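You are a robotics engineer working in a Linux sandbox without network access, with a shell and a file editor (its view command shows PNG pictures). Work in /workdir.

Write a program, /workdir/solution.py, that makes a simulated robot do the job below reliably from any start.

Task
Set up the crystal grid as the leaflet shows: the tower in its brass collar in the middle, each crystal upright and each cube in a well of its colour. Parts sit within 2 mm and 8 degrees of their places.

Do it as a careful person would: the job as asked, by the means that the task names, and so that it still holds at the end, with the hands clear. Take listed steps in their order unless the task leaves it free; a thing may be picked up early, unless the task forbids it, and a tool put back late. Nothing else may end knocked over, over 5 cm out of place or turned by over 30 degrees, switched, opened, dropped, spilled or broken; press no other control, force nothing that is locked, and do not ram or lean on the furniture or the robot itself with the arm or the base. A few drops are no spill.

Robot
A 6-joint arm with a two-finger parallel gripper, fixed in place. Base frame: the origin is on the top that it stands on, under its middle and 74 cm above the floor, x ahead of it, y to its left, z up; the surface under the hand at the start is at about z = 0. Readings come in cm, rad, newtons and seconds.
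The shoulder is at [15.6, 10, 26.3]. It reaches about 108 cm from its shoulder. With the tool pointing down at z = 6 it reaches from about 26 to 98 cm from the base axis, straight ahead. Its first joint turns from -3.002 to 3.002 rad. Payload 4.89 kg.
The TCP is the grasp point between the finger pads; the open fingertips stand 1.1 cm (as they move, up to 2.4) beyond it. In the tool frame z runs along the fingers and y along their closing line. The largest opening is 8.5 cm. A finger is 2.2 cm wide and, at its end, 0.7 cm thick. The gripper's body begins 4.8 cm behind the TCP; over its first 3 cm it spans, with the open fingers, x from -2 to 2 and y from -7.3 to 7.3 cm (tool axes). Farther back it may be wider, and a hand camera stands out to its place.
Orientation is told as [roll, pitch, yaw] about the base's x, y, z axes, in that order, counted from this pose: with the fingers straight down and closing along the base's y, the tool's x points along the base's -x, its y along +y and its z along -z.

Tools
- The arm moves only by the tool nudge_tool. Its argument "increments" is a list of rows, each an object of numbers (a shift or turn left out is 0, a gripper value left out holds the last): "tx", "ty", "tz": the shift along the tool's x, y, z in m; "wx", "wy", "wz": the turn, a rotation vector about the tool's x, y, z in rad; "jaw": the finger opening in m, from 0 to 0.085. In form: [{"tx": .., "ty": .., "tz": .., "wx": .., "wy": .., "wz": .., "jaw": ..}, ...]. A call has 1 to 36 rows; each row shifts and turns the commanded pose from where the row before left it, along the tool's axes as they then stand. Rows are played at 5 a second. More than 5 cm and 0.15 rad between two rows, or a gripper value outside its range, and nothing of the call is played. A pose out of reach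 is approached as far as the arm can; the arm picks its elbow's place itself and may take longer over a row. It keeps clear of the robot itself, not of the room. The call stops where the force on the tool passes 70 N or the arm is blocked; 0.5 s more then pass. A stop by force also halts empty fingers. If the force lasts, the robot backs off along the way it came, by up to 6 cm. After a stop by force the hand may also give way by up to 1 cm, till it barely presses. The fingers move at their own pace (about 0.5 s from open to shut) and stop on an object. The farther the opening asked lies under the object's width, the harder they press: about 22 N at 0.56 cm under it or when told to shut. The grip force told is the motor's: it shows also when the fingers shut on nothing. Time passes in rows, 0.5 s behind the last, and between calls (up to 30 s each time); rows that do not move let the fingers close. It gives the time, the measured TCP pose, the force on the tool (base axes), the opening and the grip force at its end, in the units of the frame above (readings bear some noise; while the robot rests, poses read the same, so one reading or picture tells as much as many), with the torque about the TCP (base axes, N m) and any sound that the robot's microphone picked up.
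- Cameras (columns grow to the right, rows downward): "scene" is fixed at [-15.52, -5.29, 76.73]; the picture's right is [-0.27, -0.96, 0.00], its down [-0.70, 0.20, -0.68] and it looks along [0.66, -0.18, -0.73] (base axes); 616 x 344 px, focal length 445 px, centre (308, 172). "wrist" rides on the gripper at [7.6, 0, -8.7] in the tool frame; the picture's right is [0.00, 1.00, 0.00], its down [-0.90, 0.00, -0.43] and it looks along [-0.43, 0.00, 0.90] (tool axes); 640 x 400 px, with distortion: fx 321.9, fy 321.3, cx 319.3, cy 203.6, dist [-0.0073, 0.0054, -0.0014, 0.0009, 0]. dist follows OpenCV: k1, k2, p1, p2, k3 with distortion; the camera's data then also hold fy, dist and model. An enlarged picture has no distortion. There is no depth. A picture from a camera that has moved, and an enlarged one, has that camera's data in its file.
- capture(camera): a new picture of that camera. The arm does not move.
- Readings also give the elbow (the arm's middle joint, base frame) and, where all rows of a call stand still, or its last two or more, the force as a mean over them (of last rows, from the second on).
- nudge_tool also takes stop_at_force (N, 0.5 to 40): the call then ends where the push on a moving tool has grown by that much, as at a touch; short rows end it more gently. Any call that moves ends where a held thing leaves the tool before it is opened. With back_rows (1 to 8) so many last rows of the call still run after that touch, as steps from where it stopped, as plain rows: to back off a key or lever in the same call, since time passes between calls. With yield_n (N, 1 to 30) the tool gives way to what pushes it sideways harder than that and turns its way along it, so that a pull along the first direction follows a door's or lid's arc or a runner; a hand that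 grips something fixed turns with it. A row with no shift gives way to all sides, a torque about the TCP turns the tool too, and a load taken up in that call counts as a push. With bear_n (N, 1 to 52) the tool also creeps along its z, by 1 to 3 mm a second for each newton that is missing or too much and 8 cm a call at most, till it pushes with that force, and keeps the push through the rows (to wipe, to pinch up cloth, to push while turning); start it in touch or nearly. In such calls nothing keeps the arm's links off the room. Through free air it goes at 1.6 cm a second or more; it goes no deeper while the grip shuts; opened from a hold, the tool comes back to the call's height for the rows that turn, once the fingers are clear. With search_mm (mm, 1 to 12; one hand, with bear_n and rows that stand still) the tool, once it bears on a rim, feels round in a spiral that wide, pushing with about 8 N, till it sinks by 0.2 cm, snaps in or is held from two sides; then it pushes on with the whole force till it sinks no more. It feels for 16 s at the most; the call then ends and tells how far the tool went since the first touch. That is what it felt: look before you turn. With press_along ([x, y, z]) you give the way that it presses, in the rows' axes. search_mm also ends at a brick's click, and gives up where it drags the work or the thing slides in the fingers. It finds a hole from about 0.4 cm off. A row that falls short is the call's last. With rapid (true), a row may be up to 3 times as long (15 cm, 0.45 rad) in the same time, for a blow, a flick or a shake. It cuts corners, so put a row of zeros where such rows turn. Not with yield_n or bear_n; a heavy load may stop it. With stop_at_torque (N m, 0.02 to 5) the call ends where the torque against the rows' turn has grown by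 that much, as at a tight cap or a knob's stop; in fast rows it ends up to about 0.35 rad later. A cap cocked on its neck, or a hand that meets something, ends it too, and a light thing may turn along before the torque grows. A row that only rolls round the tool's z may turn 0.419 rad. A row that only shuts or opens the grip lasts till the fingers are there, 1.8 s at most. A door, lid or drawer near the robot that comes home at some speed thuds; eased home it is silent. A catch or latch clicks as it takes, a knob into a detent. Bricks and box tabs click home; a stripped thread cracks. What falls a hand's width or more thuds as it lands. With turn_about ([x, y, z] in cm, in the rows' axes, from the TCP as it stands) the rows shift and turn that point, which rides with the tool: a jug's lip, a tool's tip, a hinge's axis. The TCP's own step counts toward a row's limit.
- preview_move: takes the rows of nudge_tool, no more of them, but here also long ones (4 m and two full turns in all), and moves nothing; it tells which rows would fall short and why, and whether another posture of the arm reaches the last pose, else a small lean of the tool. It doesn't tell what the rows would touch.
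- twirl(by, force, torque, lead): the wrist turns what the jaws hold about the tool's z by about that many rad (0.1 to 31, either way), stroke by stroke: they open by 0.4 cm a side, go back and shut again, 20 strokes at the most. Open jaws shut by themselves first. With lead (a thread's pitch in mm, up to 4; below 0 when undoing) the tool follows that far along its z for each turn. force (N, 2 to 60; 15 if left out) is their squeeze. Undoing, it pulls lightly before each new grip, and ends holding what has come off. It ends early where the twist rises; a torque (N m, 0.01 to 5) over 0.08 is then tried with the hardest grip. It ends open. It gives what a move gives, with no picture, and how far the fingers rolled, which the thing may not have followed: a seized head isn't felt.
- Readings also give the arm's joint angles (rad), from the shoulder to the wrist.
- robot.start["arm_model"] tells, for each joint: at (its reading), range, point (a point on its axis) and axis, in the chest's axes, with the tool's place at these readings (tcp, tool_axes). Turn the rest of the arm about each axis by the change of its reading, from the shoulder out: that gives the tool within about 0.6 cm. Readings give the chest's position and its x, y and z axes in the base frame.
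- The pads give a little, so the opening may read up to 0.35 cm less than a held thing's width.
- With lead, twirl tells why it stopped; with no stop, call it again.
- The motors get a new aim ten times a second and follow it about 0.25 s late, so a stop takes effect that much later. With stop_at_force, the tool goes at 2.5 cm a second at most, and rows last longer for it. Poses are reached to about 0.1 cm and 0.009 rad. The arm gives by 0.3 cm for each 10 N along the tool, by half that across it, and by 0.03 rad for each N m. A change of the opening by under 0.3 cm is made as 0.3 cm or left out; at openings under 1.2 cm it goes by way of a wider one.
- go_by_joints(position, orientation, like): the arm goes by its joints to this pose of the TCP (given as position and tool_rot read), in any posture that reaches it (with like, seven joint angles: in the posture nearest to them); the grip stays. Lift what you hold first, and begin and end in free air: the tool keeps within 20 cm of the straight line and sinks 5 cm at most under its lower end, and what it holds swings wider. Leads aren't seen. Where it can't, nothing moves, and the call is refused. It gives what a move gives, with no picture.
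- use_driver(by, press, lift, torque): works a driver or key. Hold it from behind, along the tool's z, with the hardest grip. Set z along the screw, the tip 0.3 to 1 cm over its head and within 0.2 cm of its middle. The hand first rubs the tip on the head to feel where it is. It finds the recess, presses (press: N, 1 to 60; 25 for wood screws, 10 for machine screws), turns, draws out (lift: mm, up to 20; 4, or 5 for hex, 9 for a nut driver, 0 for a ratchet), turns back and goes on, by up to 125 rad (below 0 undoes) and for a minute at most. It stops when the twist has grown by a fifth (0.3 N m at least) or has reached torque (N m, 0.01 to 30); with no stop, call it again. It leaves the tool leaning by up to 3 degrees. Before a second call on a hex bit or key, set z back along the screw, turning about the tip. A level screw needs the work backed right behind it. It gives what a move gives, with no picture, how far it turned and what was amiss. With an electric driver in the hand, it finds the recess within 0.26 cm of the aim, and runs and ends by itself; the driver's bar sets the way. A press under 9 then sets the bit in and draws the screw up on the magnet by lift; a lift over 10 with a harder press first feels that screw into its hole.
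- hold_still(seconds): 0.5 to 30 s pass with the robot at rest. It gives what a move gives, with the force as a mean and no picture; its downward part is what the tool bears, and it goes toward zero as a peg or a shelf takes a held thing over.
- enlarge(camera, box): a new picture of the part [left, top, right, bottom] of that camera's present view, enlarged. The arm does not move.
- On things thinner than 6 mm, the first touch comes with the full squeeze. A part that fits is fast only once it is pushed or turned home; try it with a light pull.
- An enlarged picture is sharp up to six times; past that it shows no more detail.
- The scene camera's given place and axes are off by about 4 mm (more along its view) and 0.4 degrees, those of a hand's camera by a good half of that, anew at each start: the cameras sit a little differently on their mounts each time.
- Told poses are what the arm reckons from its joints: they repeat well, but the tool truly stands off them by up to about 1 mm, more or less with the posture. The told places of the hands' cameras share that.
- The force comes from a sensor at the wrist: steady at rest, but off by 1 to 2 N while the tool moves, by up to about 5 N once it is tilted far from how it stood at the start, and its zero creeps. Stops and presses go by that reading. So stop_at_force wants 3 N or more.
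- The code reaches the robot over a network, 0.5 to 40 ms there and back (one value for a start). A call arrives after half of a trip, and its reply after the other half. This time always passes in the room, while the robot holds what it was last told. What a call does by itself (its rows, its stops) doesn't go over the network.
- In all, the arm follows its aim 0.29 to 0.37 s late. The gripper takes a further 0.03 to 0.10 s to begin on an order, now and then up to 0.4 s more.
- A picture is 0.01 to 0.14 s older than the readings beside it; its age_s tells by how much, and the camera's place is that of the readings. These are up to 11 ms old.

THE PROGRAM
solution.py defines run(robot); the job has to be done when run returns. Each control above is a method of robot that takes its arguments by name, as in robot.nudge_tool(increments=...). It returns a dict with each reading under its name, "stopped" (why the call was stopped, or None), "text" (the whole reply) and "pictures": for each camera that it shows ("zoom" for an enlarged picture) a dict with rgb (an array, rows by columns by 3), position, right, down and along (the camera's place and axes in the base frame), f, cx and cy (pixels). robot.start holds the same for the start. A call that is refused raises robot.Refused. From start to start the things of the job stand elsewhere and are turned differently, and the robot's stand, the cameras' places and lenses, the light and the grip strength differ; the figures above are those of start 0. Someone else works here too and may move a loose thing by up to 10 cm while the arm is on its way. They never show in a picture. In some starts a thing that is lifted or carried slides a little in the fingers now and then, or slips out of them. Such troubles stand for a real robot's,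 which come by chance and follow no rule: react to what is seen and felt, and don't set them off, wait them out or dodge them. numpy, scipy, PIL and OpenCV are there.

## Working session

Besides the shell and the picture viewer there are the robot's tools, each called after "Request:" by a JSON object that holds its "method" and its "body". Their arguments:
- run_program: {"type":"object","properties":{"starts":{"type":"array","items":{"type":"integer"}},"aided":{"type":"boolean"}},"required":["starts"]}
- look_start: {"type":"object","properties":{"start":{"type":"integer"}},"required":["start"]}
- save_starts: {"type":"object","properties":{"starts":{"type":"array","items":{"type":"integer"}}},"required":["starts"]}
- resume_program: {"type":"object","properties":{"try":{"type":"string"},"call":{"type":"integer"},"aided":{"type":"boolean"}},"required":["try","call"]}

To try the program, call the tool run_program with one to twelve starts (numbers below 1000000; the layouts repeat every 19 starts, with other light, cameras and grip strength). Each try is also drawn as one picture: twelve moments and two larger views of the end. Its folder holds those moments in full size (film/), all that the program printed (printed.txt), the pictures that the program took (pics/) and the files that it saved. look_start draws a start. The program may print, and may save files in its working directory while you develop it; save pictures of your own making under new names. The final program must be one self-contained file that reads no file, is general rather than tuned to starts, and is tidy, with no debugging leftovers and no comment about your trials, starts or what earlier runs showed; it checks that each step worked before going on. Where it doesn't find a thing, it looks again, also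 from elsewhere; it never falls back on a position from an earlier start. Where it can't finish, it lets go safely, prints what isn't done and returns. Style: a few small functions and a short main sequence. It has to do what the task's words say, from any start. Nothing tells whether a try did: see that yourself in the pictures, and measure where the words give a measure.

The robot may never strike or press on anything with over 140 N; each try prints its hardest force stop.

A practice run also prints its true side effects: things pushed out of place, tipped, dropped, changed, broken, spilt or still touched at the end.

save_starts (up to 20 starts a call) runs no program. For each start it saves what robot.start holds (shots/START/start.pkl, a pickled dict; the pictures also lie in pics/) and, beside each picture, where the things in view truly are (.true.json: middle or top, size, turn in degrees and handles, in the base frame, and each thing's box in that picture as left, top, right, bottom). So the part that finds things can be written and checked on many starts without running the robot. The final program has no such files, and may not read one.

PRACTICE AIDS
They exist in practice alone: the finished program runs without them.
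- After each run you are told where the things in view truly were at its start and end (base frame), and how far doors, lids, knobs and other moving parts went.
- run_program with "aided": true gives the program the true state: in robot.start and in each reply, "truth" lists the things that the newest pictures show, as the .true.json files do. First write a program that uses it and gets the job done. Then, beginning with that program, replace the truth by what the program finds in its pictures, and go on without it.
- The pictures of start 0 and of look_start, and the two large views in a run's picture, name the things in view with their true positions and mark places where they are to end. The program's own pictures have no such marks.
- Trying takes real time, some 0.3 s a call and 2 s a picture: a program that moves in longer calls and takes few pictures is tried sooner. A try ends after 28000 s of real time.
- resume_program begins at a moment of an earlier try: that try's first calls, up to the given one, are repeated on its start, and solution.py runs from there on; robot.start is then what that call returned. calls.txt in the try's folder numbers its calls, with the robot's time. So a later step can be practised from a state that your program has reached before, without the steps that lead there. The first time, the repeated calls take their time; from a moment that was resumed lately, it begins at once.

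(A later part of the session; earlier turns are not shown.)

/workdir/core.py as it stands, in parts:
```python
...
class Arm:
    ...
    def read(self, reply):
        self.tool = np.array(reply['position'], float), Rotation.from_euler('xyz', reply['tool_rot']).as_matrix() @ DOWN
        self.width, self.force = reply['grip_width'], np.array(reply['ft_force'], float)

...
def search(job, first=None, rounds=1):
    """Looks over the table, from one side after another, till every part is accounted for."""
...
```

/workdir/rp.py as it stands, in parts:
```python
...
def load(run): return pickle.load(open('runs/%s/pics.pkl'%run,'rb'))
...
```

Request:
{"method": "run_program", "body": {"starts": [6,7,8,9,10,12,13,14,15,16,18,11], "aided": true}}

```text
start 6: the program ran to its end; ended at 483 s after 472 calls; force stops 0; side effects: none; picture: runs/014_start6/film.png
truly, at the start (base frame, cm): brass collar middle [42.0, -25.5, 1.7], turned -90.0 degrees; white quartz tower middle [32.2, 30.1, 5.1], turned 60.0 degrees; purple crystal point middle [42.2, -14.2, 3.4], turned -4.0 degrees; pink crystal point middle [39.9, -20.3, 3.4], turned -62.0 degrees; purple crystal point middle [38.3, 32.8, 3.4], turned -34.0 degrees; pink crystal point middle [39.1, 20.3, 3.4], turned 138.0 degrees; purple crystal point middle [40.3, 26.7, 3.4], turned 106.0 degrees; pink crystal point middle [40.3, -30.5, 3.4], turned 9.0 degrees; red stone cube middle [35.4, -22.7, 2.0], turned -170.0 degrees; yellow stone cube middle [35.9, 42.3, 1.1], turned -22.0 degrees; green stone cube middle [41.9, 38.0, 2.0], turned 88.0 degrees; teal stone cube middle [30.8, -20.4, 2.0], turned -53.0 degrees; blue stone cube middle [23.7, -24.4, 1.1], turned -59.0 degrees
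truly, at the end (base frame, cm): brass collar middle [39.0, 3.5, 2.9], turned -30.0 degrees; white quartz tower middle [39.0, 3.5, 6.3], turned 30.0 degrees; purple crystal point middle [44.2, 6.5, 4.3], turned 32.0 degrees; pink crystal point middle [39.0, 9.5, 4.3], turned -29.0 degrees; purple crystal point middle [33.9, 6.5, 4.3], turned -29.0 degrees; pink crystal point middle [44.2, 0.5, 4.3], turned 92.0 degrees; purple crystal point middle [39.1, -2.5, 4.3], turned 29.0 degrees; pink crystal point middle [33.8, 0.4, 4.3], turned 30.0 degrees; red stone cube middle [44.0, -5.1, 3.1], turned -149.0 degrees; orange stone cube middle [48.9, 3.5, 3.1], turned -179.0 degrees; yellow stone cube middle [43.9, 12.1, 3.1], turned 60.0 degrees; green stone cube middle [34.0, 12.1, 3.1], turned 29.0 degrees; teal stone cube middle [29.1, 3.5, 3.1], turned 0.0 degrees; blue stone cube middle [34.0, -5.0, 3.1], turned -120.0 degrees; crystal grid plate middle [39.0, 3.5, 1.8], turned -90.0 degrees; crystal grid board middle [39.0, 3.5, 0.5], turned -90.0 degrees
sim 479 real 776 cpu 44 pics 182 troubles 0 spots 6

start 7: the program ran to its end; ended at 426 s after 408 calls; force stops 0; side effects: none; picture: runs/014_start7/film.png
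truly, at the start (base frame, cm): brass collar middle [30.7, -24.4, 1.7], turned 6.0 degrees; white quartz tower middle [78.0, -33.9, 5.1], turned -7.0 degrees; purple crystal point middle [32.1, -31.5, 3.4], turned -135.0 degrees; pink crystal point middle [25.1, -31.6, 3.4], turned -122.0 degrees; purple crystal point middle [72.3, -36.9, 3.4], turned -66.0 degrees; pink crystal point middle [65.6, -29.4, 3.4], turned -9.0 degrees; purple crystal point middle [85.7, -32.6, 2.5], turned 79.0 degrees; pink crystal point middle [19.1, -25.6, 3.4], turned 30.0 degrees; red stone cube middle [17.0, -34.4, 2.0], turned -75.0 degrees; orange stone cube middle [68.3, -21.9, 2.0], turned 83.0 degrees; yellow stone cube middle [74.8, -25.6, 2.0], turned -118.0 degrees; green stone cube middle [82.0, -26.5, 2.0], turned -90.0 degrees; teal stone cube middle [9.8, -38.7, 1.1], turned 9.0 degrees; blue stone cube middle [13.8, -29.8, 2.0], turned 172.0 degrees; crystal grid leaflet middle [48.5, -58.0, 13.3], turned 180.0 degrees
truly, at the end (base frame, cm): brass collar middle [48.4, -34.2, 2.9], turned 0.0 degrees; white quartz tower middle [48.3, -34.2, 6.3], turned 1.0 degrees; purple crystal point middle [42.4, -34.2, 4.3], turned -119.0 degrees; pink crystal point middle [45.4, -39.3, 4.3], turned -118.0 degrees; purple crystal point middle [51.3, -29.0, 4.3], turned -58.0 degrees; pink crystal point middle [54.4, -34.1, 4.3], turned 2.0 degrees; purple crystal point middle [51.4, -39.3, 4.3], turned 61.0 degrees; pink crystal point middle [45.4, -29.0, 4.3], turned 121.0 degrees; red stone cube middle [39.8, -39.2, 3.1], turned -58.0 degrees; orange stone cube middle [48.5, -44.0, 3.1], turned 91.0 degrees; yellow stone cube middle [57.0, -39.0, 3.1], turned -119.0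 degrees; green stone cube middle [56.9, -29.1, 3.1], turned -60.0 degrees; teal stone cube middle [48.3, -24.3, 3.1], turned 91.0 degrees; blue stone cube middle [39.8, -29.3, 3.1], turned -120.0 degrees; crystal grid plate middle [48.4, -34.1, 1.8], turned -180.0 degrees; crystal grid board middle [48.5, -34.0, 0.5], turned -180.0 degrees
sim 426 real 748 cpu 40 pics 161 troubles 0 spots 2

start 8: the program ran to its end; ended at 419 s after 635 calls; force stops 0; side effects: none; picture: runs/014_start8/film.png
truly, at the start (base frame, cm): brass collar middle [18.5, -43.1, 1.7], turned 134.0 degrees; white quartz tower middle [72.5, -42.0, 5.1], turned -180.0 degrees; purple crystal point middle [25.4, -31.4, 3.4], turned 95.0 degrees; pink crystal point middle [18.0, -35.5, 3.4], turned -163.0 degrees; purple crystal point middle [70.3, -33.1, 3.4], turned 160.0 degrees; pink crystal point middle [63.2, -41.8, 3.4], turned -9.0 degrees; purple crystal point middle [72.4, -22.9, 1.0], turned -172.0 degrees; pink crystal point middle [9.0, -39.4, 3.4], turned -177.0 degrees; red stone cube middle [9.6, -34.0, 2.0], turned 26.0 degrees; orange stone cube middle [60.4, -26.8, 2.0], turned 85.0 degrees; yellow stone cube middle [78.8, -37.9, 2.0], turned 25.0 degrees; green stone cube middle [77.3, -30.3, 2.0], turned 23.0 degrees; teal stone cube middle [22.7, -26.6, 2.0], turned -116.0 degrees; blue stone cube middle [14.6, -26.1, 2.0], turned -169.0 degrees; crystal grid plate middle [43.5, -39.0, 1.8], turned -180.0 degrees; crystal grid board middle [43.5, -39.0, 0.5], turned -180.0 degrees
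truly, at the end (base frame, cm): brass collar middle [43.5, -39.0, 2.9], turned -180.0 degrees; white quartz tower middle [43.5, -39.1, 6.3], turned 180.0 degrees; purple crystal point middle [46.5, -33.8, 4.3], turned 120.0 degrees; pink crystal point middle [40.5, -44.2, 4.3], turned -120.0 degrees; purple crystal point middle [37.5, -39.0, 4.3], turned 119.0 degrees; pink crystal point middle [49.5, -39.0, 4.3], turned 1.0 degrees; purple crystal point middle [46.5, -44.2, 4.3], turned 121.0 degrees; pink crystal point middle [40.5, -33.8, 4.3], turned -119.0 degrees; red stone cube middle [9.6, -34.0, 2.0], turned 26.0 degrees; orange stone cube middle [43.5, -48.9, 3.1], turned 90.0 degrees; yellow stone cube middle [52.1, -43.9, 3.1], turned -30.0 degrees; green stone cube middle [52.1, -34.0, 3.1], turned 30.0 degrees; teal stone cube middle [43.5, -29.1, 3.1], turned -90.0 degrees; blue stone cube middle [34.9, -34.1, 3.1], turned -120.0 degrees; crystal grid plate middle [43.5, -39.0, 1.8], turned -180.0 degrees; crystal grid board middle [43.5, -39.0, 0.5], turned -180.0 degrees
Not in their wells: red
sim 416 real 837 cpu 61 pics 203 troubles 3 spots 2

start 9: the program ran to its end; ended at 476 s after 502 calls; force stops 0; side effects: none; picture: runs/014_start9/film.png
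truly, at the start (base frame, cm): brass collar middle [29.3, -30.1, 1.7], turned -135.0 degrees; white quartz tower middle [66.8, 17.6, 5.1], turned -19.0 degrees; purple crystal point middle [30.6, -17.9, 3.4], turned -8.0 degrees; pink crystal point middle [33.5, -26.2, 3.4], turned 151.0 degrees; purple crystal point middle [62.9, 24.0, 3.4], turned 119.0 degrees; pink crystal point middle [65.1, 6.0, 3.4], turned -27.0 degrees; purple crystal point middle [57.4, 19.7, 3.4], turned 52.0 degrees; pink crystal point middle [25.3, -33.8, 3.4], turned -169.0 degrees; red stone cube middle [16.2, -31.0, 1.1], turned -113.0 degrees; orange stone cube middle [52.8, 10.9, 2.0], turned -144.0 degrees; yellow stone cube middle [68.0, 11.5, 2.0], turned -148.0 degrees; green stone cube middle [74.1, 21.2, 1.1], turned 168.0 degrees; teal stone cube middle [26.8, -20.3, 2.0], turned -47.0 degrees; blue stone cube middle [22.8, -17.7, 2.0], turned 93.0 degrees; crystal grid leaflet middle [64.7, -24.4, 13.3], turned -135.0 degrees; crystal grid plate middle [47.7, -7.4, 1.8], turned -135.0 degrees
truly, at the end (base frame, cm): brass collar middle [47.8, -7.4, 2.9], turned -76.0 degrees; white quartz tower middle [47.8, -7.4, 6.3], turned -76.0 degrees; purple crystal point middle [46.1, -1.6, 4.3], turned 44.0 degrees; pink crystal point middle [52.0, -3.2, 4.3], turned 164.0 degrees; purple crystal point middle [53.6, -9.0, 4.3], turned 106.0 degrees; pink crystal point middle [41.9, -5.8, 4.3], turned -75.0 degrees; purple crystal point middle [43.5, -11.7, 4.3], turned -16.0 degrees; pink crystal point middle [49.3, -13.2, 4.3], turned -75.0 degrees; red stone cube middle [45.1, -16.9, 3.1], turned 75.0 degrees; orange stone cube middle [54.8, -14.4, 3.1], turned -135.0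 degrees; yellow stone cube middle [57.3, -4.9, 3.1], turned -166.0 degrees; green stone cube middle [50.3, 2.2, 3.1], turned 165.0 degrees; teal stone cube middle [40.8, -0.5, 3.1], turned -45.0 degrees; blue stone cube middle [38.2, -10.0, 3.1], turned -165.0 degrees; crystal grid plate middle [47.7, -7.4, 1.8], turned -135.0 degrees; crystal grid board middle [47.7, -7.4, 0.5], turned -135.0 degrees
sim 472 real 893 cpu 77 pics 200 troubles 2 spots 5

start 10: the program ran to its end; ended at 408 s after 408 calls; force stops 0; side effects: none; picture: runs/014_start10/film.png
truly, at the start (base frame, cm): brass collar middle [36.3, -21.7, 1.7], turned -106.0 degrees; white quartz tower middle [58.6, 19.4, 5.1], turned -53.0 degrees; purple crystal point middle [42.2, -17.0, 3.4], turned -133.0 degrees; pink crystal point middle [21.6, -30.6, 1.0], turned -30.0 degrees; purple crystal point middle [68.7, 17.0, 3.4], turned 148.0 degrees; pink crystal point middle [60.5, 13.1, 3.4], turned 140.0 degrees; purple crystal point middle [77.0, 18.9, 3.4], turned -78.0 degrees; pink crystal point middle [26.6, -20.9, 3.4], turned -80.0 degrees; red stone cube middle [22.8, -18.5, 2.0], turned -155.0 degrees; orange stone cube middle [56.3, 14.4, 2.0], turned -144.0 degrees; yellow stone cube middle [62.6, 23.1, 2.0], turned -137.0 degrees; green stone cube middle [68.7, 24.9, 2.0], turned 83.0 degrees; teal stone cube middle [33.0, -8.9, 2.0], turned -111.0 degrees; blue stone cube middle [27.7, -13.6, 2.0], turned -100.0 degrees; crystal grid plate middle [51.3, -3.9, 1.8], turned -135.0 degrees; crystal grid board middle [51.3, -3.9, 0.5], turned -135.0 degrees
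truly, at the end (base frame, cm): brass collar middle [51.2, -3.9, 2.9], turned -74.0 degrees; white quartz tower middle [51.2, -3.9, 6.3], turned -75.0 degrees; purple crystal point middle [47.0, -8.1, 4.3], turned -135.0 degrees; pink crystal point middle [45.5, -2.4, 4.3], turned -15.0 degrees; purple crystal point middle [57.1, -5.4, 4.3], turned 105.0 degrees; pink crystal point middle [52.9, -9.7, 4.3], turned 106.0 degrees; purple crystal point middle [49.7, 1.9, 4.3], turned -137.0 degrees; pink crystal point middle [55.5, 0.4, 4.3], turned -14.0 degrees; red stone cube middle [48.8, -13.4, 3.1], turned 165.0 degrees; orange stone cube middle [58.3, -10.9, 3.1], turned -134.0 degrees; yellow stone cube middle [60.8, -1.3, 3.1], turned -165.0 degrees; green stone cube middle [53.8, 5.7, 3.1], turned 74.0 degrees; teal stone cube middle [44.3, 3.1, 3.1], turned -135.0 degrees; blue stone cube middle [41.8, -6.5, 3.1], turned -75.0 degrees; crystal grid plate middle [51.3, -3.9, 1.8], turned -135.0 degrees; crystal grid board middle [51.3, -3.9, 0.5], turned -135.0 degrees
sim 404 real 707 cpu 38 pics 160 troubles 0 spots 2

start 12: the program ran to its end; ended at 385 s after 402 calls; force stops 0; side effects: none; picture: runs/014_start12/film.png
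truly, at the start (base frame, cm): brass collar middle [21.5, -36.7, 1.7], turned -62.0 degrees; white quartz tower middle [77.5, -37.0, 5.1], turned 180.0 degrees; purple crystal point middle [29.4, -32.6, 3.4], turned -142.0 degrees; pink crystal point middle [13.7, -38.0, 3.4], turned -41.0 degrees; purple crystal point middle [80.5, -30.5, 3.4], turned -146.0 degrees; pink crystal point middle [68.8, -31.4, 3.4], turned -113.0 degrees; purple crystal point middle [72.8, -37.1, 3.4], turned 13.0 degrees; pink crystal point middle [22.3, -30.2, 3.4], turned -101.0 degrees; red stone cube middle [16.2, -28.1, 2.0], turned -167.0 degrees; orange stone cube middle [76.9, -23.0, 2.0], turned -129.0 degrees; yellow stone cube middle [83.4, -35.4, 2.0], turned 16.0 degrees; green stone cube middle [82.5, -24.7, 2.0], turned -113.0 degrees; teal stone cube middle [29.9, -22.3, 2.0], turned -51.0 degrees; blue stone cube middle [11.3, -28.6, 1.6], turned 136.0 degrees; crystal grid leaflet middle [48.5, -58.0, 13.3], turned 180.0 degrees; crystal grid plate middle [48.5, -34.0, 1.8], turned 180.0 degrees
truly, at the end (base frame, cm): brass collar middle [48.5, -34.0, 2.9], turned 0.0 degrees; white quartz tower middle [48.5, -34.0, 6.3], turned -180.0 degrees; purple crystal point middle [51.5, -28.8, 4.3], turned -120.0 degrees; pink crystal point middle [45.5, -28.8, 4.3], turned 0.0 degrees; purple crystal point middle [51.4, -39.2, 4.3], turned -120.0 degrees; pink crystal point middle [54.5, -34.1, 4.3], turned -121.0 degrees; purple crystal point middle [42.5, -34.0, 4.3], turned 0.0 degrees; pink crystal point middle [45.5, -39.2, 4.3], turned -60.0 degrees; red stone cube middle [39.9, -39.0, 3.1], turned -150.0 degrees; orange stone cube middle [48.4, -44.0,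 3.1], turned 180.0 degrees; yellow stone cube middle [57.1, -39.0, 3.1], turned -31.0 degrees; green stone cube middle [57.1, -29.1, 3.1], turned -150.0 degrees; teal stone cube middle [48.5, -24.2, 3.1], turned 0.0 degrees; blue stone cube middle [40.0, -29.0, 3.1], turned -120.0 degrees; crystal grid plate middle [48.5, -34.0, 1.8], turned 180.0 degrees; crystal grid board middle [48.5, -34.0, 0.5], turned 180.0 degrees
sim 385 real 669 cpu 46 pics 163 troubles 1 spots 1

start 13: the program ran to its end; ended at 398 s after 419 calls; force stops 0; side effects: none; picture: runs/014_start13/film.png
truly, at the start (base frame, cm): brass collar middle [42.0, -45.5, 1.7], turned -90.0 degrees; white quartz tower middle [42.3, 16.0, 5.1], turned -71.0 degrees; purple crystal point middle [36.0, -35.5, 3.4], turned -90.0 degrees; pink crystal point middle [43.4, -39.0, 3.4], turned -55.0 degrees; purple crystal point middle [30.9, 15.3, 3.4], turned 113.0 degrees; pink crystal point middle [33.1, 1.5, 3.4], turned -120.0 degrees; purple crystal point middle [36.0, 20.8, 2.5], turned -72.0 degrees; pink crystal point middle [27.3, -36.1, 3.4], turned -47.0 degrees; red stone cube middle [32.6, -42.6, 2.0], turned 168.0 degrees; orange stone cube middle [36.7, 10.0, 2.0], turned -5.0 degrees; yellow stone cube middle [32.8, 8.8, 2.0], turned -124.0 degrees; green stone cube middle [26.4, 8.0, 2.0], turned 23.0 degrees; teal stone cube middle [36.8, -40.8, 2.0], turned -165.0 degrees; blue stone cube middle [38.9, -55.0, 1.1], turned -13.0 degrees; crystal grid plate middle [39.0, -16.5, 1.8], turned -90.0 degrees; crystal grid board middle [39.0, -16.5, 0.5], turned -90.0 degrees
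truly, at the end (base frame, cm): brass collar middle [39.0, -16.5, 2.9], turned -31.0 degrees; white quartz tower middle [39.1, -16.5, 6.3], turned -151.0 degrees; purple crystal point middle [33.8, -13.5, 4.3], turned -89.0 degrees; pink crystal point middle [39.0, -10.5, 4.3], turned -29.0 degrees; purple crystal point middle [44.2, -13.5, 4.3], turned 90.0 degrees; pink crystal point middle [44.2, -19.5, 4.3], turned -151.0 degrees; purple crystal point middle [39.0, -22.5, 4.3], turned -148.0 degrees; pink crystal point middle [33.8, -19.5, 4.3], turned -28.0 degrees; red stone cube middle [44.0, -25.1, 3.1], turned -150.0 degrees; orange stone cube middle [48.9, -16.5, 3.1], turned 1.0 degrees; yellow stone cube middle [44.0, -7.9, 3.1], turned -119.0 degrees; green stone cube middle [34.1, -7.9, 3.1], turned -60.0 degrees; teal stone cube middle [29.2, -16.5, 3.1], turned -180.0 degrees; blue stone cube middle [34.1, -25.1, 3.1], turned -30.0 degrees; crystal grid plate middle [39.0, -16.5, 1.8], turned -90.0 degrees; crystal grid board middle [39.0, -16.5, 0.5], turned -90.0 degrees
sim 394 real 680 cpu 53 pics 171 troubles 1 spots 2

start 14: the program ran to its end; ended at 376 s after 395 calls; force stops 0; side effects: none; picture: runs/014_start14/film.png
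truly, at the start (base frame, cm): brass collar middle [9.3, -41.9, 1.7], turned 97.0 degrees; white quartz tower middle [66.8, -35.0, 5.1], turned 84.0 degrees; purple crystal point middle [27.2, -42.5, 3.4], turned -11.0 degrees; pink crystal point middle [21.6, -27.1, 3.4], turned -81.0 degrees; purple crystal point middle [83.0, -31.5, 1.0], turned 179.0 degrees; pink crystal point middle [61.0, -44.8, 3.4], turned 116.0 degrees; purple crystal point middle [65.9, -42.5, 3.4], turned -87.0 degrees; pink crystal point middle [8.3, -33.5, 3.4], turned 32.0 degrees; red stone cube middle [25.9, -28.6, 2.0], turned -134.0 degrees; orange stone cube middle [60.0, -29.6, 2.0], turned 171.0 degrees; yellow stone cube middle [73.7, -40.9, 2.0], turned 180.0 degrees; green stone cube middle [76.0, -31.4, 2.0], turned -51.0 degrees; teal stone cube middle [16.9, -30.2, 2.0], turned -79.0 degrees; blue stone cube middle [16.6, -42.7, 2.0], turned 95.0 degrees; crystal grid plate middle [43.5, -39.0, 1.8], turned -180.0 degrees; crystal grid board middle [43.5, -39.0, 0.5], turned -180.0 degrees
truly, at the end (base frame, cm): brass collar middle [43.5, -39.0, 2.9], turned 120.0 degrees; white quartz tower middle [43.5, -39.0, 6.3], turned 60.0 degrees; purple crystal point middle [37.5, -39.0, 4.3], turned -1.0 degrees; pink crystal point middle [40.5, -44.2, 4.3], turned -60.0 degrees; purple crystal point middle [46.5, -44.2, 4.3], turned -1.0 degrees; pink crystal point middle [49.5, -39.0, 4.3], turned 120.0 degrees; purple crystal point middle [46.5, -33.8, 4.3], turned -121.0 degrees; pink crystal point middle [40.5, -33.8, 4.3], turned 121.0 degrees; red stone cube middle [34.9, -43.9, 3.1], turned -150.0 degrees; orange stone cube middle [43.5, -48.9, 3.1], turned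 -180.0 degrees; yellow stone cube middle [52.1, -43.9, 3.1], turned 149.0 degrees; green stone cube middle [52.1, -34.0, 3.1], turned -61.0 degrees; teal stone cube middle [43.5, -29.1, 3.1], turned 1.0 degrees; blue stone cube middle [34.9, -34.0, 3.1], turned 150.0 degrees; crystal grid plate middle [43.5, -39.0, 1.8], turned -180.0 degrees; crystal grid board middle [43.5, -39.0, 0.5], turned -180.0 degrees
sim 372 real 661 cpu 38 pics 158 troubles 0 spots 2

start 15: the program ran to its end; ended at 360 s after 373 calls; force stops 0; side effects: none; picture: runs/014_start15/film.png
truly, at the start (base frame, cm): brass collar middle [20.8, -36.7, 1.7], turned 154.0 degrees; white quartz tower middle [74.4, -30.4, 5.1], turned 105.0 degrees; purple crystal point middle [32.1, -32.7, 3.4], turned 97.0 degrees; pink crystal point middle [13.6, -35.0, 3.4], turned -63.0 degrees; purple crystal point middle [83.3, -23.6, 3.4], turned -163.0 degrees; pink crystal point middle [69.0, -29.3, 3.4], turned 57.0 degrees; purple crystal point middle [78.2, -23.8, 3.4], turned 124.0 degrees; pink crystal point middle [20.0, -28.0, 3.4], turned -24.0 degrees; red stone cube middle [24.9, -28.5, 2.0], turned 163.0 degrees; orange stone cube middle [65.0, -24.6, 2.0], turned 171.0 degrees; yellow stone cube middle [76.5, -34.8, 2.0], turned 86.0 degrees; green stone cube middle [83.9, -34.6, 2.0], turned -151.0 degrees; teal stone cube middle [32.0, -24.6, 2.0], turned -156.0 degrees; blue stone cube middle [19.5, -23.1, 2.0], turned 125.0 degrees
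truly, at the end (base frame, cm): brass collar middle [48.4, -34.0, 2.9], turned -180.0 degrees; white quartz tower middle [48.4, -34.1, 6.3], turned 61.0 degrees; purple crystal point middle [51.4, -39.2, 4.3], turned 120.0 degrees; pink crystal point middle [45.4, -39.2, 4.3], turned 0.0 degrees; purple crystal point middle [42.3, -34.0, 4.3], turned 179.0 degrees; pink crystal point middle [54.3, -34.0, 4.3], turned 60.0 degrees; purple crystal point middle [51.3, -28.8, 4.3], turned 121.0 degrees; pink crystal point middle [45.4, -28.8, 4.3], turned 0.0 degrees; red stone cube middle [39.8, -38.9, 3.1], turned -150.0 degrees; orange stone cube middle [48.4, -43.9, 3.1], turned -179.0 degrees; yellow stone cube middle [56.9, -39.0, 3.1], turned 60.0 degrees; green stone cube middle [57.0, -29.0, 3.1], turned -150.0 degrees; teal stone cube middle [48.4, -24.1, 3.1], turned -90.0 degrees; blue stone cube middle [39.8, -29.1, 3.1], turned 150.0 degrees; crystal grid plate middle [48.4, -34.0, 1.8], turned 180.0 degrees; crystal grid board middle [48.5, -34.0, 0.5], turned -180.0 degrees
sim 356 real 600 cpu 35 pics 150 troubles 1 spots 0

start 16: the program ran to its end; ended at 444 s after 449 calls; force stops 1, the hardest at 70 N; side effects: none; picture: runs/014_start16/film.png
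truly, at the start (base frame, cm): brass collar middle [61.9, -2.5, 1.7], turned -45.0 degrees; white quartz tower middle [22.6, 35.4, 5.1], turned 9.0 degrees; purple crystal point middle [53.9, 1.0, 3.4], turned 45.0 degrees; pink crystal point middle [51.7, -4.9, 3.4], turned 79.0 degrees; pink crystal point middle [22.2, 24.6, 3.4], turned -60.0 degrees; purple crystal point middle [16.5, 33.4, 3.4], turned -31.0 degrees; pink crystal point middle [55.6, -8.3, 3.4], turned -131.0 degrees; red stone cube middle [58.1, 2.3, 2.0], turned 16.0 degrees; orange stone cube middle [19.4, 39.7, 2.0], turned -89.0 degrees; yellow stone cube middle [13.9, 27.5, 2.0], turned -110.0 degrees; green stone cube middle [11.0, 40.5, 1.1], turned -144.0 degrees; teal stone cube middle [45.4, -7.9, 2.0], turned 55.0 degrees; blue stone cube middle [63.8, -12.2, 1.1], turned -45.0 degrees; crystal grid leaflet middle [56.2, 32.9, 13.3], turned -45.0 degrees; crystal grid plate middle [39.2, 15.9, 1.8], turned -45.0 degrees; crystal grid board middle [39.2, 15.9, 0.5], turned -45.0 degrees
truly, at the end (base frame, cm): brass collar middle [39.0, 15.8, 2.9], turned 15.0 degrees; white quartz tower middle [39.0, 15.8, 6.3], turned -45.0 degrees; purple crystal point middle [40.5, 21.6, 4.3], turned 78.0 degrees; pink crystal point middle [34.8, 19.9, 4.3], turned 136.0 degrees; purple crystal point middle [33.3, 14.2, 4.3], turned -163.0 degrees; pink crystal point middle [37.6, 10.0, 4.3], turned -107.0 degrees; purple crystal point middle [43.3, 11.6, 4.3], turned -105.0 degrees; pink crystal point middle [44.8, 17.4, 4.3], turned -41.0 degrees; red stone cube middle [48.6, 13.4, 3.1], turned -15.0 degrees; orange stone cube middle [46.0, 22.9, 3.1], turned -133.0 degrees; yellow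 stone cube middle [36.4, 25.3, 3.1], turned -73.0 degrees; green stone cube middle [29.5, 18.3, 3.1], turned 166.0 degrees; teal stone cube middle [32.2, 8.7, 3.1], turned 136.0 degrees; blue stone cube middle [41.7, 6.2, 3.1], turned -74.0 degrees; crystal grid plate middle [39.0, 15.8, 1.8], turned -44.0 degrees; crystal grid board middle [39.3, 15.9, 0.5], turned -45.0 degrees
sim 440 real 791 cpu 53 pics 171 troubles 2 spots 2

start 18: the program ran to its end; ended at 428 s after 430 calls; force stops 1, the hardest at 70 N; side effects: none; picture: runs/014_start18/film.png
truly, at the start (base frame, cm): brass collar middle [54.8, 4.6, 1.7], turned -45.0 degrees; white quartz tower middle [16.0, 42.0, 5.1], turned -23.0 degrees; purple crystal point middle [49.5, 13.6, 3.4], turned -165.0 degrees; pink crystal point middle [46.3, 0.6, 3.4], turned 160.0 degrees; purple crystal point middle [9.8, 38.0, 3.4], turned -105.0 degrees; pink crystal point middle [19.0, 32.0, 3.4], turned 31.0 degrees; purple crystal point middle [6.8, 50.2, 2.5], turned 150.0 degrees; pink crystal point middle [53.4, -6.4, 3.4], turned 18.0 degrees; red stone cube middle [42.7, -2.4, 2.0], turned 52.0 degrees; orange stone cube middle [-0.6, 42.6, 1.6], turned -92.0 degrees; yellow stone cube middle [9.0, 43.9, 2.0], turned 131.0 degrees; green stone cube middle [3.4, 34.4, 2.0], turned -153.0 degrees; teal stone cube middle [61.8, -2.2, 1.1], turned -45.0 degrees; blue stone cube middle [38.9, 0.0, 2.0], turned -159.0 degrees; crystal grid leaflet middle [49.1, 39.9, 13.3], turned -45.0 degrees; crystal grid plate middle [32.2, 23.0, 1.8], turned -45.0 degrees
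truly, at the end (base frame, cm): brass collar middle [32.0, 22.9, 2.9], turned -46.0 degrees; white quartz tower middle [32.0, 22.8, 6.3], turned -46.0 degrees; purple crystal point middle [36.2, 18.6, 4.3], turned -166.0 degrees; pink crystal point middle [30.5, 17.1, 4.3], turned -165.0 degrees; purple crystal point middle [33.7, 28.7, 4.3], turned -167.0 degrees; pink crystal point middle [27.8, 27.2, 4.3], turned 14.0 degrees; purple crystal point middle [26.2, 21.4, 4.3], turned 73.0 degrees; pink crystal point middle [37.9, 24.4, 4.3], turned 12.0 degrees; red stone cube middle [41.6, 20.3, 3.1], turned 74.0 degrees; orange stone cube middle [39.1, 29.9, 3.1], turned 135.0 degrees; yellow stone cube middle [29.6, 32.5, 3.1], turned 104.0 degrees; green stone cube middle [22.5, 25.6, 3.1], turned 165.0 degrees; teal stone cube middle [25.0, 16.0, 3.1], turned 134.0 degrees; blue stone cube middle [34.5, 13.3, 3.1], turned -165.0 degrees; crystal grid plate middle [32.0, 22.9, 1.8], turned -45.0 degrees; crystal grid board middle [32.2, 23.0, 0.5], turned -45.0 degrees
sim 428 real 699 cpu 55 pics 175 troubles 1 spots 3

start 11: the program ran to its end; ended at 462 s after 467 calls; force stops 0; side effects: none; picture: runs/014_start11/film.png
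truly, at the start (base frame, cm): brass collar middle [14.5, -42.0, 1.7], turned -180.0 degrees; white quartz tower middle [73.0, -35.4, 5.1], turned -165.0 degrees; purple crystal point middle [26.5, -38.1, 3.4], turned -14.0 degrees; pink crystal point middle [19.6, -35.9, 3.4], turned -23.0 degrees; purple crystal point middle [75.7, -29.7, 3.4], turned -132.0 degrees; pink crystal point middle [63.5, -36.5, 3.4], turned 102.0 degrees; purple crystal point middle [65.1, -23.1, 1.0], turned -88.0 degrees; pink crystal point middle [13.3, -32.5, 3.4], turned 40.0 degrees; red stone cube middle [16.9, -24.0, 1.1], turned 52.0 degrees; orange stone cube middle [60.0, -29.6, 2.0], turned 171.0 degrees; yellow stone cube middle [78.2, -39.7, 2.0], turned -95.0 degrees; green stone cube middle [80.7, -35.1, 1.6], turned 56.0 degrees; teal stone cube middle [24.2, -26.1, 2.0], turned -95.0 degrees; blue stone cube middle [8.3, -35.4, 2.0], turned 139.0 degrees; crystal grid leaflet middle [43.5, -63.0, 13.3], turned -180.0 degrees; crystal grid plate middle [43.5, -39.0, 1.8], turned -180.0 degrees
truly, at the end (base frame, cm): brass collar middle [43.5, -39.0, 2.9], turned -121.0 degrees; white quartz tower middle [43.5, -39.0, 6.3], turned 179.0 degrees; purple crystal point middle [37.5, -39.0, 4.3], turned 0.0 degrees; pink crystal point middle [49.5, -39.0, 4.3], turned 0.0 degrees; purple crystal point middle [46.5, -44.2, 4.3], turned -179.0 degrees; pink crystal point middle [40.5, -44.2, 4.3], turned 61.0 degrees; purple crystal point middle [46.5, -33.8, 4.3], turned 60.0 degrees; pink crystal point middle [40.5, -33.8, 4.3], turned 59.0 degrees; red stone cube middle [35.0, -44.0, 3.1], turned 120.0 degrees; orange stone cube middle [43.5, -48.9, 3.1], turned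 -180.0 degrees; yellow stone cube middle [52.1, -44.0, 3.1], turned -120.0 degrees; green stone cube middle [52.1, -34.1, 3.1], turned -60.0 degrees; teal stone cube middle [43.5, -29.1, 3.1], turned -90.0 degrees; blue stone cube middle [35.0, -34.0, 3.1], turned 150.0 degrees; crystal grid plate middle [43.5, -39.0, 1.8], turned -180.0 degrees; crystal grid board middle [43.5, -39.0, 0.5], turned -180.0 degrees
sim 458 real 799 cpu 42 pics 180 troubles 1 spots 5
```

```bash
cd /workdir && for s in 16 18; do echo == $s; grep -n -B7 -A6 -E "STOP.*(70|passed|force on the tool p)|follow False \{\}" runs/014_start$s/log.txt | cut -c1-230 | head -50; done
```

```text
== 16
71-  60.9 PLAN white [22.71 35.48  5.11] y69 t0 well [39.3 16.   6.3] cost 0.1/0.0 pick [22.71 35.48  6.23] y99 t0 place [39.34 15.98  7.4 ] y45 t0 open 4.800000000000001
72-  63.5    id #34 white [22.7 35.5  5.1] -> white [22.76 35.46  5.11] y9 t0 8.4:12/0.88
73-  63.5   scan #33 missing 
74-  68.1    follow True {'stop_at_force': 6} err [ 0.03  0.02 -0.03] F [ 0.   0.  -0.3] w 4.81
75-  69.4    grip #35 True [-0.03  0.1  -0.  ] [ 0.17 -0.11  0.64] ev 8.6 sh 0.80 w 3.2
76-  69.4   took white w 3.2
77-  71.6    STOP stopped in row 8: the held thing left the tool; the commande [33.24 23.16 16.77] F [ 0.  -0.6  0.3] w 0.0
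78:  71.6    follow False {} err [-6.05  7.08  0.79] F [ 0.3 -0.5 -0.3] w 0.0
79-  71.6 TROUBLE the part is no longer in the fingers
80-  76.7   look_at [33. 23.  1.] True [37.31 30.33 27.73] y60 t12 top[-0.1 -0.2 -1. ]
81-  76.7    id #37 white [26.3 27.6  2.4] -> white [28.29 29.21  5.12] y-9 t0 8.4:15/0.87
82-  76.7   scan #36 missing 
83-  76.7 PLAN white [28.29 29.21  5.12] y51 t0 well [39.3 16.   6.3] cost 0.1/0.0 pick [28.29 29.2   6.23] y81 t0 place [39.34 15.98  7.4 ] y45 t0 open 4.800000000000001
84-  79.0    id #39 white [28.3 29.2  5.1] -> white [28.21 29.2   5.12] y51 t0 8.4:13/0.92
--
168- 216.6 PLAN purple [ 6.31 38.31  1.02] y-53 t90 top[-0.6  0.8 -0. ] SPOT [32.3 34.4  1.9] cost 2.9/0.6 pick [ 6.62 37.92  2.61] y-52 t0 place [32.32 33.89  3.49] y-82 t0 open 3.909401076758503
169- 222.4    id #83 purple [ 6.3 38.3  1. ] -> purple [ 6.22 38.32  1.  ] y-55 t90 top[-0.6  0.8 -0. ] 4.9:13/0.90
170- 222.4   scan #82 missing 
171- 227.3    follow True {'stop_at_force': 6} err [0.02 0.04 0.02] F [ 0.1 -0.3  0.7] w 3.96
172- 228.6    grip #84 True [ 0.   -0.03 -0.  ] [-0.02  0.   -0.52] ev 8.0 sh 0.68 w 2.29
173- 228.6   took purple w 2.29
174- 231.0    STOP stopped in row 10: the held thing left the tool; the command [32.39 33.94  7.5 ] F [-0.4 -0.1  0.6] w 0.0
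175: 231.0    follow False {} err [ 0.11  0.03 -0.01] F [-0.3  0.1 -0.2] w 0.0
176- 231.0 TROUBLE the part is no longer in the fingers
177- 236.3   look_at [32. 34.  1.] True [30.22 26.01 27.77] y-105 t12 top[ 0.1  0.2 -1. ]
178- 236.3    id #86 purple [28.  33.3  2.4] -> purple [27.87 34.09  1.9 ] y-49 t90 top[-0.2  1.  -0. ] 4.9:12/0.89
179- 236.3   scan #85 missing 
180- 236.3 PLAN purple [27.87 34.09  1.9 ] y-49 t90 top[-0.2  1.  -0. ] SPOT [32.3 34.4  3.4] cost 4.9/2.5 pick [27.82 34.4   3.58] y-81 t45 top[ 0.1 -0.7 -0.7] place [30.58 34.38  3.66] y180 t45 top[ 0.7 -0.  -0.7] open 3.9094010
181- 239.9    id #88 purple [27.9 34.1  1.9] -> purple [27.81 34.04  1.91] y-52 t90 top[-0.2  1.  -0. ] 4.9:13/0.95
--
196- 268.0   took purple w 2.0
197- 270.3    hand #96 True [-0.    0.02 -0.06] [ 0.1  -0.4   1.08] ev 5.8 sh 0.75 w 2.0
198- 270.3    plate #96 True [-0.02  0.02  0.01] 0.000 sh 0.93
199- 271.9    hand #97 True [ 0.   -0.    0.03] [-0.06 -0.1  -0.34] ev 6.1 sh 0.81 w 2.0
200- 271.9    plate #97 True [ 0.02 -0.02 -0.03] 0.000 sh 0.93
201- 275.1    STOP stopped in row 7: the force on the tool changed by as much a [33.59 14.29  6.04] F [-0.4 -0.8 -0.7] w 2.0
202- 275.1    follow False {'stop_at_force': 9} err [-0.01  0.    0.77] F [-0.6 -0.9 -0.8] w 2.0
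203: 287.6    STOP stopped in row 10: the force on the tool passed its limit at [33.43 14.14  5.16] F [-0.8  0.2  0. ] w 2.0
204- 287.6    feel [-0.16 -0.15 -0.88] F [-0.8  0.2  0. ]  the force on the tool passed its limit at 70 N (the
205- 287.6   insert True
206- 291.2    seat #99 purple 1 [ 0.19  0.05 -0.  ] [-0.04  0.16  1.61] ev 7.2 sh 0.83 alt 1.4
207- 291.2 PLAN red [58.16  2.4   2.  ] y16 t0 well [48.9 13.4  3.1] cost 0.4/0.0 pick [58.16  2.4   4.28] y-164 t0 place [48.95 13.44  5.4 ] y165 t0 open 3.8000000000000003
208- 294.0    id #101 red [58.2  2.4  2. ] -> red [58.18  2.46  2.01] y16 t0 2.2:9/0.93
209- 294.0   scan #100 missing 
== 18
90- 122.6   took pink w 2.0
91- 125.2    hand #52 True [0.01 0.   0.07] [0.27 0.12 0.27] ev 6.0 sh 0.75 w 2.0
92- 125.2    plate #52 True [-0.02 -0.02  0.01] 0.000 sh 0.95
93- 126.8    hand #53 True [ 0.    0.   -0.03] [0.3  0.01 0.47] ev 6.1 sh 0.71 w 2.0
94- 126.8    plate #53 True [ 0.02 -0.01  0.01] 0.000 sh 0.93
95- 130.1    STOP stopped in row 8: the force on the tool changed by as much a [30.64 17.13  6.01] F [-0.1  0.4 -0.2] w 2.0
96- 130.1    follow False {'stop_at_force': 9} err [ 0.01 -0.03  0.68] F [ 0.   0.  -0.5] w 2.0
97: 135.6    STOP stopped in row 10: the force on the tool passed its limit at [30.55 17.11  5.2 ] F [0.  0.8 1.4] w 2.0
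98- 135.6    feel [-0.09 -0.02 -0.81] F [0.  0.8 1.4]  the force on the tool passed its limit at 70 N (the
99- 135.6   insert True
100- 140.4    seat #55 pink 1 [ 0.06 -0.13  0.  ] [0.02 0.   0.42] ev 6.7 sh 0.85 alt 0.8
101- 140.4 PLAN purple [ 9.79 38.04  3.35] y15 t0 well [33.7 28.8  4.3] cost 0.1/0.0 pick [ 9.79 38.04  4.49] y165 t0 place [33.72 28.79  5.42] y105 t0 open 3.6
102- 143.4    id #57 purple [ 9.8 38.   3.4] -> purple [ 9.81 38.02  3.35] y15 t0 4.9:9/0.92
103- 143.4   scan #56 missing 
```

```bash
cd /workdir && grep -n -E "TROUBLE|PLAN red| id .*red" runs/014_start8/log.txt | cut -c1-230 | head -30; grep -c look_at runs/014_start8/log.txt; grep -h TROUBLE runs/014*/log.txt | cut -c8- | sort | uniq -c
```

```text
25:  18.7    id #16 red [  9.5 -33.9   2.4] -> red [  9.52 -34.03   2.  ] y26 t0 2.2:10/0.91
149: 224.4 TROUBLE the part does not lie as it did
219: 304.8 TROUBLE the fingers did not shut on the part
263: 337.4 TROUBLE the part does not lie as it did
266: 342.5    id #119 red [ 58.8 -23.    1.5] -> None None 2.2:-4/0.08 1.6:-7/0.19 8.4:-4/0.24 4.9:-3/0.20
12
      7 TROUBLE the fingers did not shut on the part
      3 TROUBLE the part does not lie as it did
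      2 TROUBLE the part is no longer in the fingers
```

```bash
cd /workdir && cat > t_jam.py <<'EOF'
import re,sys,glob,numpy as np
np.set_printoptions(precision=2,suppress=True,linewidth=200)
res={}
for f in sorted(sum([glob.glob('runs/%s*/log.txt'%a) for a in sys.argv[1:]],[])):
    L=open(f).read().split('\n'); c=None
    for i,l in enumerate(L):
        m=re.search(r'took (\w+)',l)
        if m: c=m[1]; k={'brass':'collar','white':'tower','pink':'crystal','purple':'crystal'}.get(c,'cube')
        m=re.search(r"follow (\w+) \{'stop_at_force': (9|6)\} err \[(.*?)\]",l)
        if m and ' plate #' in ''.join(L[i-2:i]):
            mouth={'collar':.6,'tower':1.6,'crystal':.9,'cube':.7}[k]
            short=float(m[3].split()[2])-0.1
            res.setdefault(k,[]).append(short if short<0.25 else mouth-short+10)
for k,v in res.items():
    v=np.array(v); print(k,len(v),'home',np.percentile(v[v<5],[0,50,100]),'jam depth below mouth',np.sort(v[v>5]-10))
EOF
python t_jam.py 014; grep -h -B2 " feel " runs/014*/log.txt | grep -E "feel|follow" | awk '{if ($2=="follow") t=$1; else printf "%.0f ", $1-t}'; echo; grep -h " seat " runs/014*/log.txt | awk '{print $4=="brass"||$4=="white"?$4:"other",$5,NF>6}' | sort | uniq -c
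```

```text
collar 12 home [-0.05 -0.02  0.03] jam depth below mouth [0.29]
tower 13 home [-0.16 -0.06  0.02] jam depth below mouth [0.22 1.19]
crystal 72 home [-0.13 -0.04  0.11] jam depth below mouth [-0.02  0.14  0.15  0.17  0.19  0.23  0.23  0.26  0.26  0.26  0.28  0.29  0.29  0.32  0.33  0.34]
cube 71 home [-0.12 -0.03  0.2 ] jam depth below mouth [0.21 0.26 0.28 0.28 0.29 0.31 0.37]
8 4 6 7 6 7 7 7 7 4 12 6 8 6 6 6 7 3 17 3 8 8 7 6 8 
```

```bash
cd /workdir && sed -n '255,300p' runs/014_start8/log.txt | cut -c1-220 | grep -v " seat " | head -40; for s in 9 12 13 15 18 11 8; do grep -B6 -A4 "did not shut" runs/014_start$s/log.txt | grep -E "PLAN|id |TROUBLE|follow" | cut -c1-150; echo; done
```

```text
 331.6    preview no [ 35.   -43.88  14.4 ]
 331.6    preview no [ 35.   -43.88  14.4 ]
 331.6    preview no [ 35.   -43.88  14.4 ]
 331.6    preview no [ 35.   -43.88  14.4 ]
 331.6    preview no [ 35.   -43.88  14.4 ]
 331.6 PLAN orange [ 60.46 -26.77   2.02] y85 t90 top[0.1 1.  0. ] SPOT [ 59.5 -21.    1.1] cost 4.9/2.9 pick [ 60.62 -25.     3.39] y-95 t55 top[-0.1 -0.8 -0.6] place [ 59.52 -22.34   2.88] y-90 t35 top[ 0.   0.6 -0.8] 
 337.4    id #116 orange [ 60.5 -26.8   2. ] -> orange [ 60.39 -26.73   2.  ] y85 t0 2.2:8/0.94
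 337.4   scan #115 missing 
 337.4 TROUBLE the part does not lie as it did
 340.1 PLAN orange [ 60.39 -26.73   2.  ] y85 t0 well [ 43.6 -48.8   3.1] cost 0.3/0.0 pick [ 60.39 -26.72   4.28] y-95 t0 place [ 43.57 -48.83   5.4 ] y-90 t0 open 3.8000000000000003
 342.5    id #118 orange [ 60.4 -26.7   2. ] -> orange [ 60.38 -26.71   2.02] y85 t0 2.2:9/0.94
 342.5    id #119 red [ 58.8 -23.    1.5] -> None None 2.2:-4/0.08 1.6:-7/0.19 8.4:-4/0.24 4.9:-3/0.20
 342.5   scan #117 missing 
 348.9    follow True {'stop_at_force': 6} err [ 0.01 -0.01 -0.03] F [-0.4 -0.4  0.2] w 3.81
 350.2    grip #120 True [-0.05  0.02  0.  ] [-0.08  0.01  0.11] ev 5.1 sh 0.66 w 2.19
 350.2   took orange w 2.19
 353.0    hand #121 True [0.   0.01 0.  ] [-0.02 -0.34  0.18] ev 6.0 sh 0.62 w 2.19
 353.0    plate #121 True [-0.09  0.03  0.02] 0.000 sh 0.86
 354.6    hand #122 True [0.01 0.   0.07] [-0.1   0.39  0.52] ev 4.4 sh 0.56 w 2.19
 354.6    plate #122 True [ 0.01 -0.01 -0.01] 0.001 sh 0.82
 358.3    STOP stopped in row 10: the force on the tool changed by as much  [ 43.51 -48.86   5.84] F [0.1 0.5 1.1] w 2.19
 358.3    follow False {'stop_at_force': 9} err [0.01 0.   0.49] F [0.1 0.8 0.9] w 2.19
 365.8    feel [-0.08  0.03 -0.43] F [0.2 0.  1.4]  it sank and bears again, or is held from two sides;
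 365.8   insert True
 369.4    preview no [ 34.91 -43.85  14.41]
 369.4    preview no [ 34.91 -43.85  14.41]
 369.4    preview no [ 34.91 -43.85  14.41]
 369.4    preview no [ 34.91 -43.85  14.41]
 369.4    preview no [ 34.91 -43.85  14.41]
 369.4    preview no [ 34.91 -43.85  14.41]
 369.4    preview no [ 34.91 -43.85  14.41]
 369.4    preview no [ 34.91 -43.85  14.41]
 369.4    preview no [ 34.91 -43.85  14.41]
 369.4    preview no [ 34.91 -43.85  14.41]
 369.4    preview no [ 34.91 -43.85  14.41]
 369.4    preview no [ 34.91 -43.85  14.41]
 369.4    preview no [ 34.91 -43.85  14.41]
 369.4    preview no [ 34.91 -43.85  14.41]
 369.4    preview no [ 34.91 -43.85  14.41]
 369.4    preview no [ 34.91 -43.85  14.41]
 202.4 PLAN orange [52.54 11.28  2.  ] y35 t0 well [ 54.6 -14.4   3.1] cost 0.3/0.0 pick [52.54 11.28  4.27] y125 t0 place [ 54.6  -14.35   5.41] y134
 204.7    id #83 orange [52.5 11.3  2. ] -> orange [52.7  10.97  2.02] y35 t0 2.2:9/0.94
 209.4    follow True {'stop_at_force': 6} err [-0.01  0.03  0.05] F [ 0.1 -0.1 -0.1] w 3.81
 210.6 TROUBLE the fingers did not shut on the part
 215.9    id #85 orange [58.1  7.8  2.4] -> orange [58.19  7.6   1.99] y35 t0 2.2:10/0.90
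 215.9    id #86 red [ 45.6 -15.1   4.2] -> None None 2.2:2/0.55 1.6:4/0.54 8.4:3/0.57 4.9:4/0.64

  19.4    id #18 purple [ 29.  -32.7   2.4] -> purple [ 29.42 -32.53   3.35] y38 t0 4.9:9/0.85
  19.4 PLAN brass [ 21.57 -36.61   1.76] y-2 t0 well [ 48.5 -33.9   2.9] cost 0.3/0.0 pick [ 21.57 -36.61   3.94] y-52 t0 place [ 48.54 -33.94   5.08]
  24.7    id #20 brass [ 21.6 -36.6   1.8] -> brass [ 21.53 -36.63   1.68] y-2 t0 1.6:29/0.87
  29.5    follow True {'stop_at_force': 6} err [-0.04 -0.02 -0.04] F [0.1 0.5 0.1] w 6.6
  30.9 TROUBLE the fingers did not shut on the part
  36.5    id #22 yellow [ 25.  -40.8   2.4] -> brass [ 25.25 -40.93   1.66] y118 t0 2.2:2/0.53 1.6:28/0.86 8.4:1/0.45 4.9:0/0.41
  36.5    id #23 white [ -7.5 -18.8   1.5] -> None None 8.4:-1/0.27 1.6:-3/0.33 4.9:-1/0.33 2.2:-1/0.29

  19.2    id #18 purple [ 35.3 -35.6   2.4] -> purple [ 36.02 -35.63   3.35] y30 t0 4.9:9/0.93
  19.2 PLAN brass [ 42.01 -45.63   1.7 ] y30 t0 well [ 39.  -16.6   2.9] cost 0.1/0.0 pick [ 42.01 -45.63   3.88] y20 t0 place [ 39.03 -16.56   5.08] 
  23.8    id #20 brass [ 42.  -45.6   1.7] -> brass [ 42.01 -45.59   1.67] y30 t0 1.6:29/0.86
  28.6    follow True {'stop_at_force': 6} err [-0.01  0.02 -0.03] F [ 0.2 -0.2  0.1] w 6.59
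  30.0 TROUBLE the fingers did not shut on the part
  35.8    id #22 yellow [ 34.1 -47.3   2.4] -> brass [ 35.18 -47.07   1.7 ] y151 t0 2.2:3/0.60 1.6:26/0.80 8.4:-1/0.41 4.9:1/0.43
  35.8    id #23 white [ 53.  -47.1   1.5] -> None None 8.4:-1/0.41 1.6:-3/0.31 4.9:-2/0.37 2.2:-1/0.34

 199.1 PLAN teal [ 32.02 -24.58   2.  ] y24 t0 well [ 48.5 -24.1   3.1] cost 0.2/0.0 pick [ 32.02 -24.58   4.28] y24 t0 place [ 48.47 -24.09   5.4 ] y
 201.2    id #76 teal [ 32.  -24.6   2. ] -> teal [ 32.07 -24.6    2.02] y24 t0 2.2:9/0.92
 201.2    id #77 white [ 9.8 -6.2  1.5] -> None None 8.4:6/0.54 1.6:7/0.57 4.9:3/0.55 2.2:3/0.58
 207.6    follow True {'stop_at_force': 6} err [-0.02  0.01  0.08] F [0. 0. 0.] w 3.81
 209.0 TROUBLE the fingers did not shut on the part
 214.4    id #79 teal [ 30.4 -31.9   2.4] -> teal [ 30.4  -31.88   2.  ] y21 t0 2.2:10/0.91
 214.4 PLAN orange [ 65.11 -24.61   2.  ] y81 t0 well [ 48.4 -43.9   3.1] cost 0.2/0.0 pick [ 65.11 -24.61   4.28] y81 t0 place [ 48.38 -43.89   5.4 ]

 320.3 PLAN teal [61.73 -2.21  1.1 ] y46 t90 top[ 0.7 -0.7  0. ] SPOT [57.6  3.2  2. ] cost 2.5/0.4 pick [61.73 -2.21  3.37] y46 t0 place [57.57  3.19
 324.2    id #118 teal [61.7 -2.2  1.1] -> teal [61.75 -2.16  1.11] y46 t90 top[ 0.7 -0.7  0. ] 2.2:8/0.90
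 328.8    follow True {'stop_at_force': 6} err [ 0.03 -0.01 -0.01] F [0.1 0.5 0.3] w 3.81
 330.1 TROUBLE the fingers did not shut on the part
 335.8    id #120 teal [ 60.8 -10.7   1.5] -> teal [ 60.82 -10.68   1.1 ] y48 t90 top[ 0.7 -0.7  0. ] 2.2:10/0.90
 335.8 PLAN teal [ 60.82 -10.68   1.1 ] y48 t90 top[ 0.7 -0.7  0. ] SPOT [51.9 -2.5  2. ] cost 2.3/0.0 pick [ 60.82 -10.68   2.98] y48 t0 place [51.91

 259.7 PLAN yellow [ 78.18 -39.78   2.01] y85 t0 well [ 52.  -44.    3.1] cost 0.1/0.0 pick [ 78.18 -39.78   4.28] y85 t0 place [ 52.   -44.03   5.39]
 262.8    id #97 yellow [ 78.2 -39.8   2. ] -> yellow [ 78.26 -39.7    2.  ] y-5 t0 2.2:9/0.92
 267.4    follow True {'stop_at_force': 6} err [-0.01 -0.01 -0.01] F [ 0.6 -0.2  0.2] w 3.76
 268.7 TROUBLE the fingers did not shut on the part
 275.1    id #99 yellow [ 71.6 -46.7   2.4] -> yellow [ 71.73 -46.78   2.  ] y73 t0 2.2:9/0.90
 275.1 PLAN blue [  8.32 -35.42   2.  ] y48 t0 well [ 34.9 -34.    3.1] cost 1.4/0.5 pick [  8.57 -35.63   4.46] y138 t12 top[-0.2  0.1 -1. ] place [ 

 295.1 PLAN yellow [ 78.8  -37.87   2.01] y25 t0 well [ 52.1 -43.8   3.2] cost 0.2/0.0 pick [ 78.8  -37.87   4.29] y-155 t0 place [ 52.11 -43.84   5.4
 298.7    id #105 yellow [ 78.8 -37.9   2. ] -> yellow [ 78.83 -37.77   2.03] y25 t0 2.2:9/0.93
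 303.3    follow True {'stop_at_force': 6} err [-0.01 -0.02 -0.  ] F [ 0.  -0.2  0.3] w 3.81
 304.8 TROUBLE the fingers did not shut on the part
 310.4    id #107 yellow [ 75.7 -31.9   2.4] -> yellow [ 75.77 -31.84   2.  ] y30 t0 2.2:9/0.84
```

```bash
cd /workdir && cat > t_end.py <<'EOF'
import pickle,sys,glob,numpy as np
from core import *
np.set_printoptions(precision=2,suppress=True,linewidth=200)
for d in sorted(sum([glob.glob('runs/%s*'%a) for a in sys.argv[1:]],[])):
    L=pickle.load(open(d+'/pics.pkl','rb'))
    tr=[e['truth'] for e in L if e.get('truth') and sum(abs(t['centre'][2]-3.1)<0.25 for t in e['truth'])>=5]
    if not tr: print(d,'no truth'); continue
    T=tr[-1]; print(d[5:],[(t['name'][:6],t['tilt']) for t in T if t.get('tilt',0)>1 and 'leaflet' not in t['name']])
EOF
python t_end.py 014; grep -h " seat " runs/014*/log.txt | awk '{print ($4=="brass"||$4=="white")?$4:"other",$5,(NF>6)}' | sort | uniq -c;  grep " seat " runs/014*/log.txt | awk '$6!=1 && NF>7' | cut -c6-150 | head -30; grep -n "preview" runs/014_start8/calls.txt | sed -n '100,104p'; tail -5 runs/014_start8/calls.txt
```

```text
014_start10 []
014_start11 []
014_start12 []
014_start13 []
014_start14 []
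014_start15 []
014_start16 []
014_start18 []
014_start6 []
014_start7 []
014_start8 []
014_start9 []
     12 brass 1 1
      1 other -1 1
      2 other 0 1
    474 other 1 1
     40 white 1 1
014_start12/log.txt: 370.7    seat #144 green 0 [ 0.01 -0.04  0.  ] [0.04 0.04 0.19] ev 8.0 sh 0.79 alt 8.0
014_start18/log.txt: 418.5    seat #167 yellow -1 [-0.03 -0.02 -0.  ] [  0.    -0.05 -88.91] ev 6.2 sh 0.55 alt 6.6
014_start7/log.txt: 418.9    seat #156 green 0 [ 0.04 -0.04 -0.  ] [ 0.06 -0.04 -0.18] ev 6.9 sh 0.64 alt 6.9
379:379 340.2 s preview_move
380:380 340.2 s preview_move
389:389 350.3 s preview_move
402:402 369.8 s preview_move
403:403 369.8 s preview_move
631 418.2 s enlarge
632 418.5 s enlarge
633 418.8 s enlarge
634 419.0 s enlarge
635 419.2 s enlarge
```

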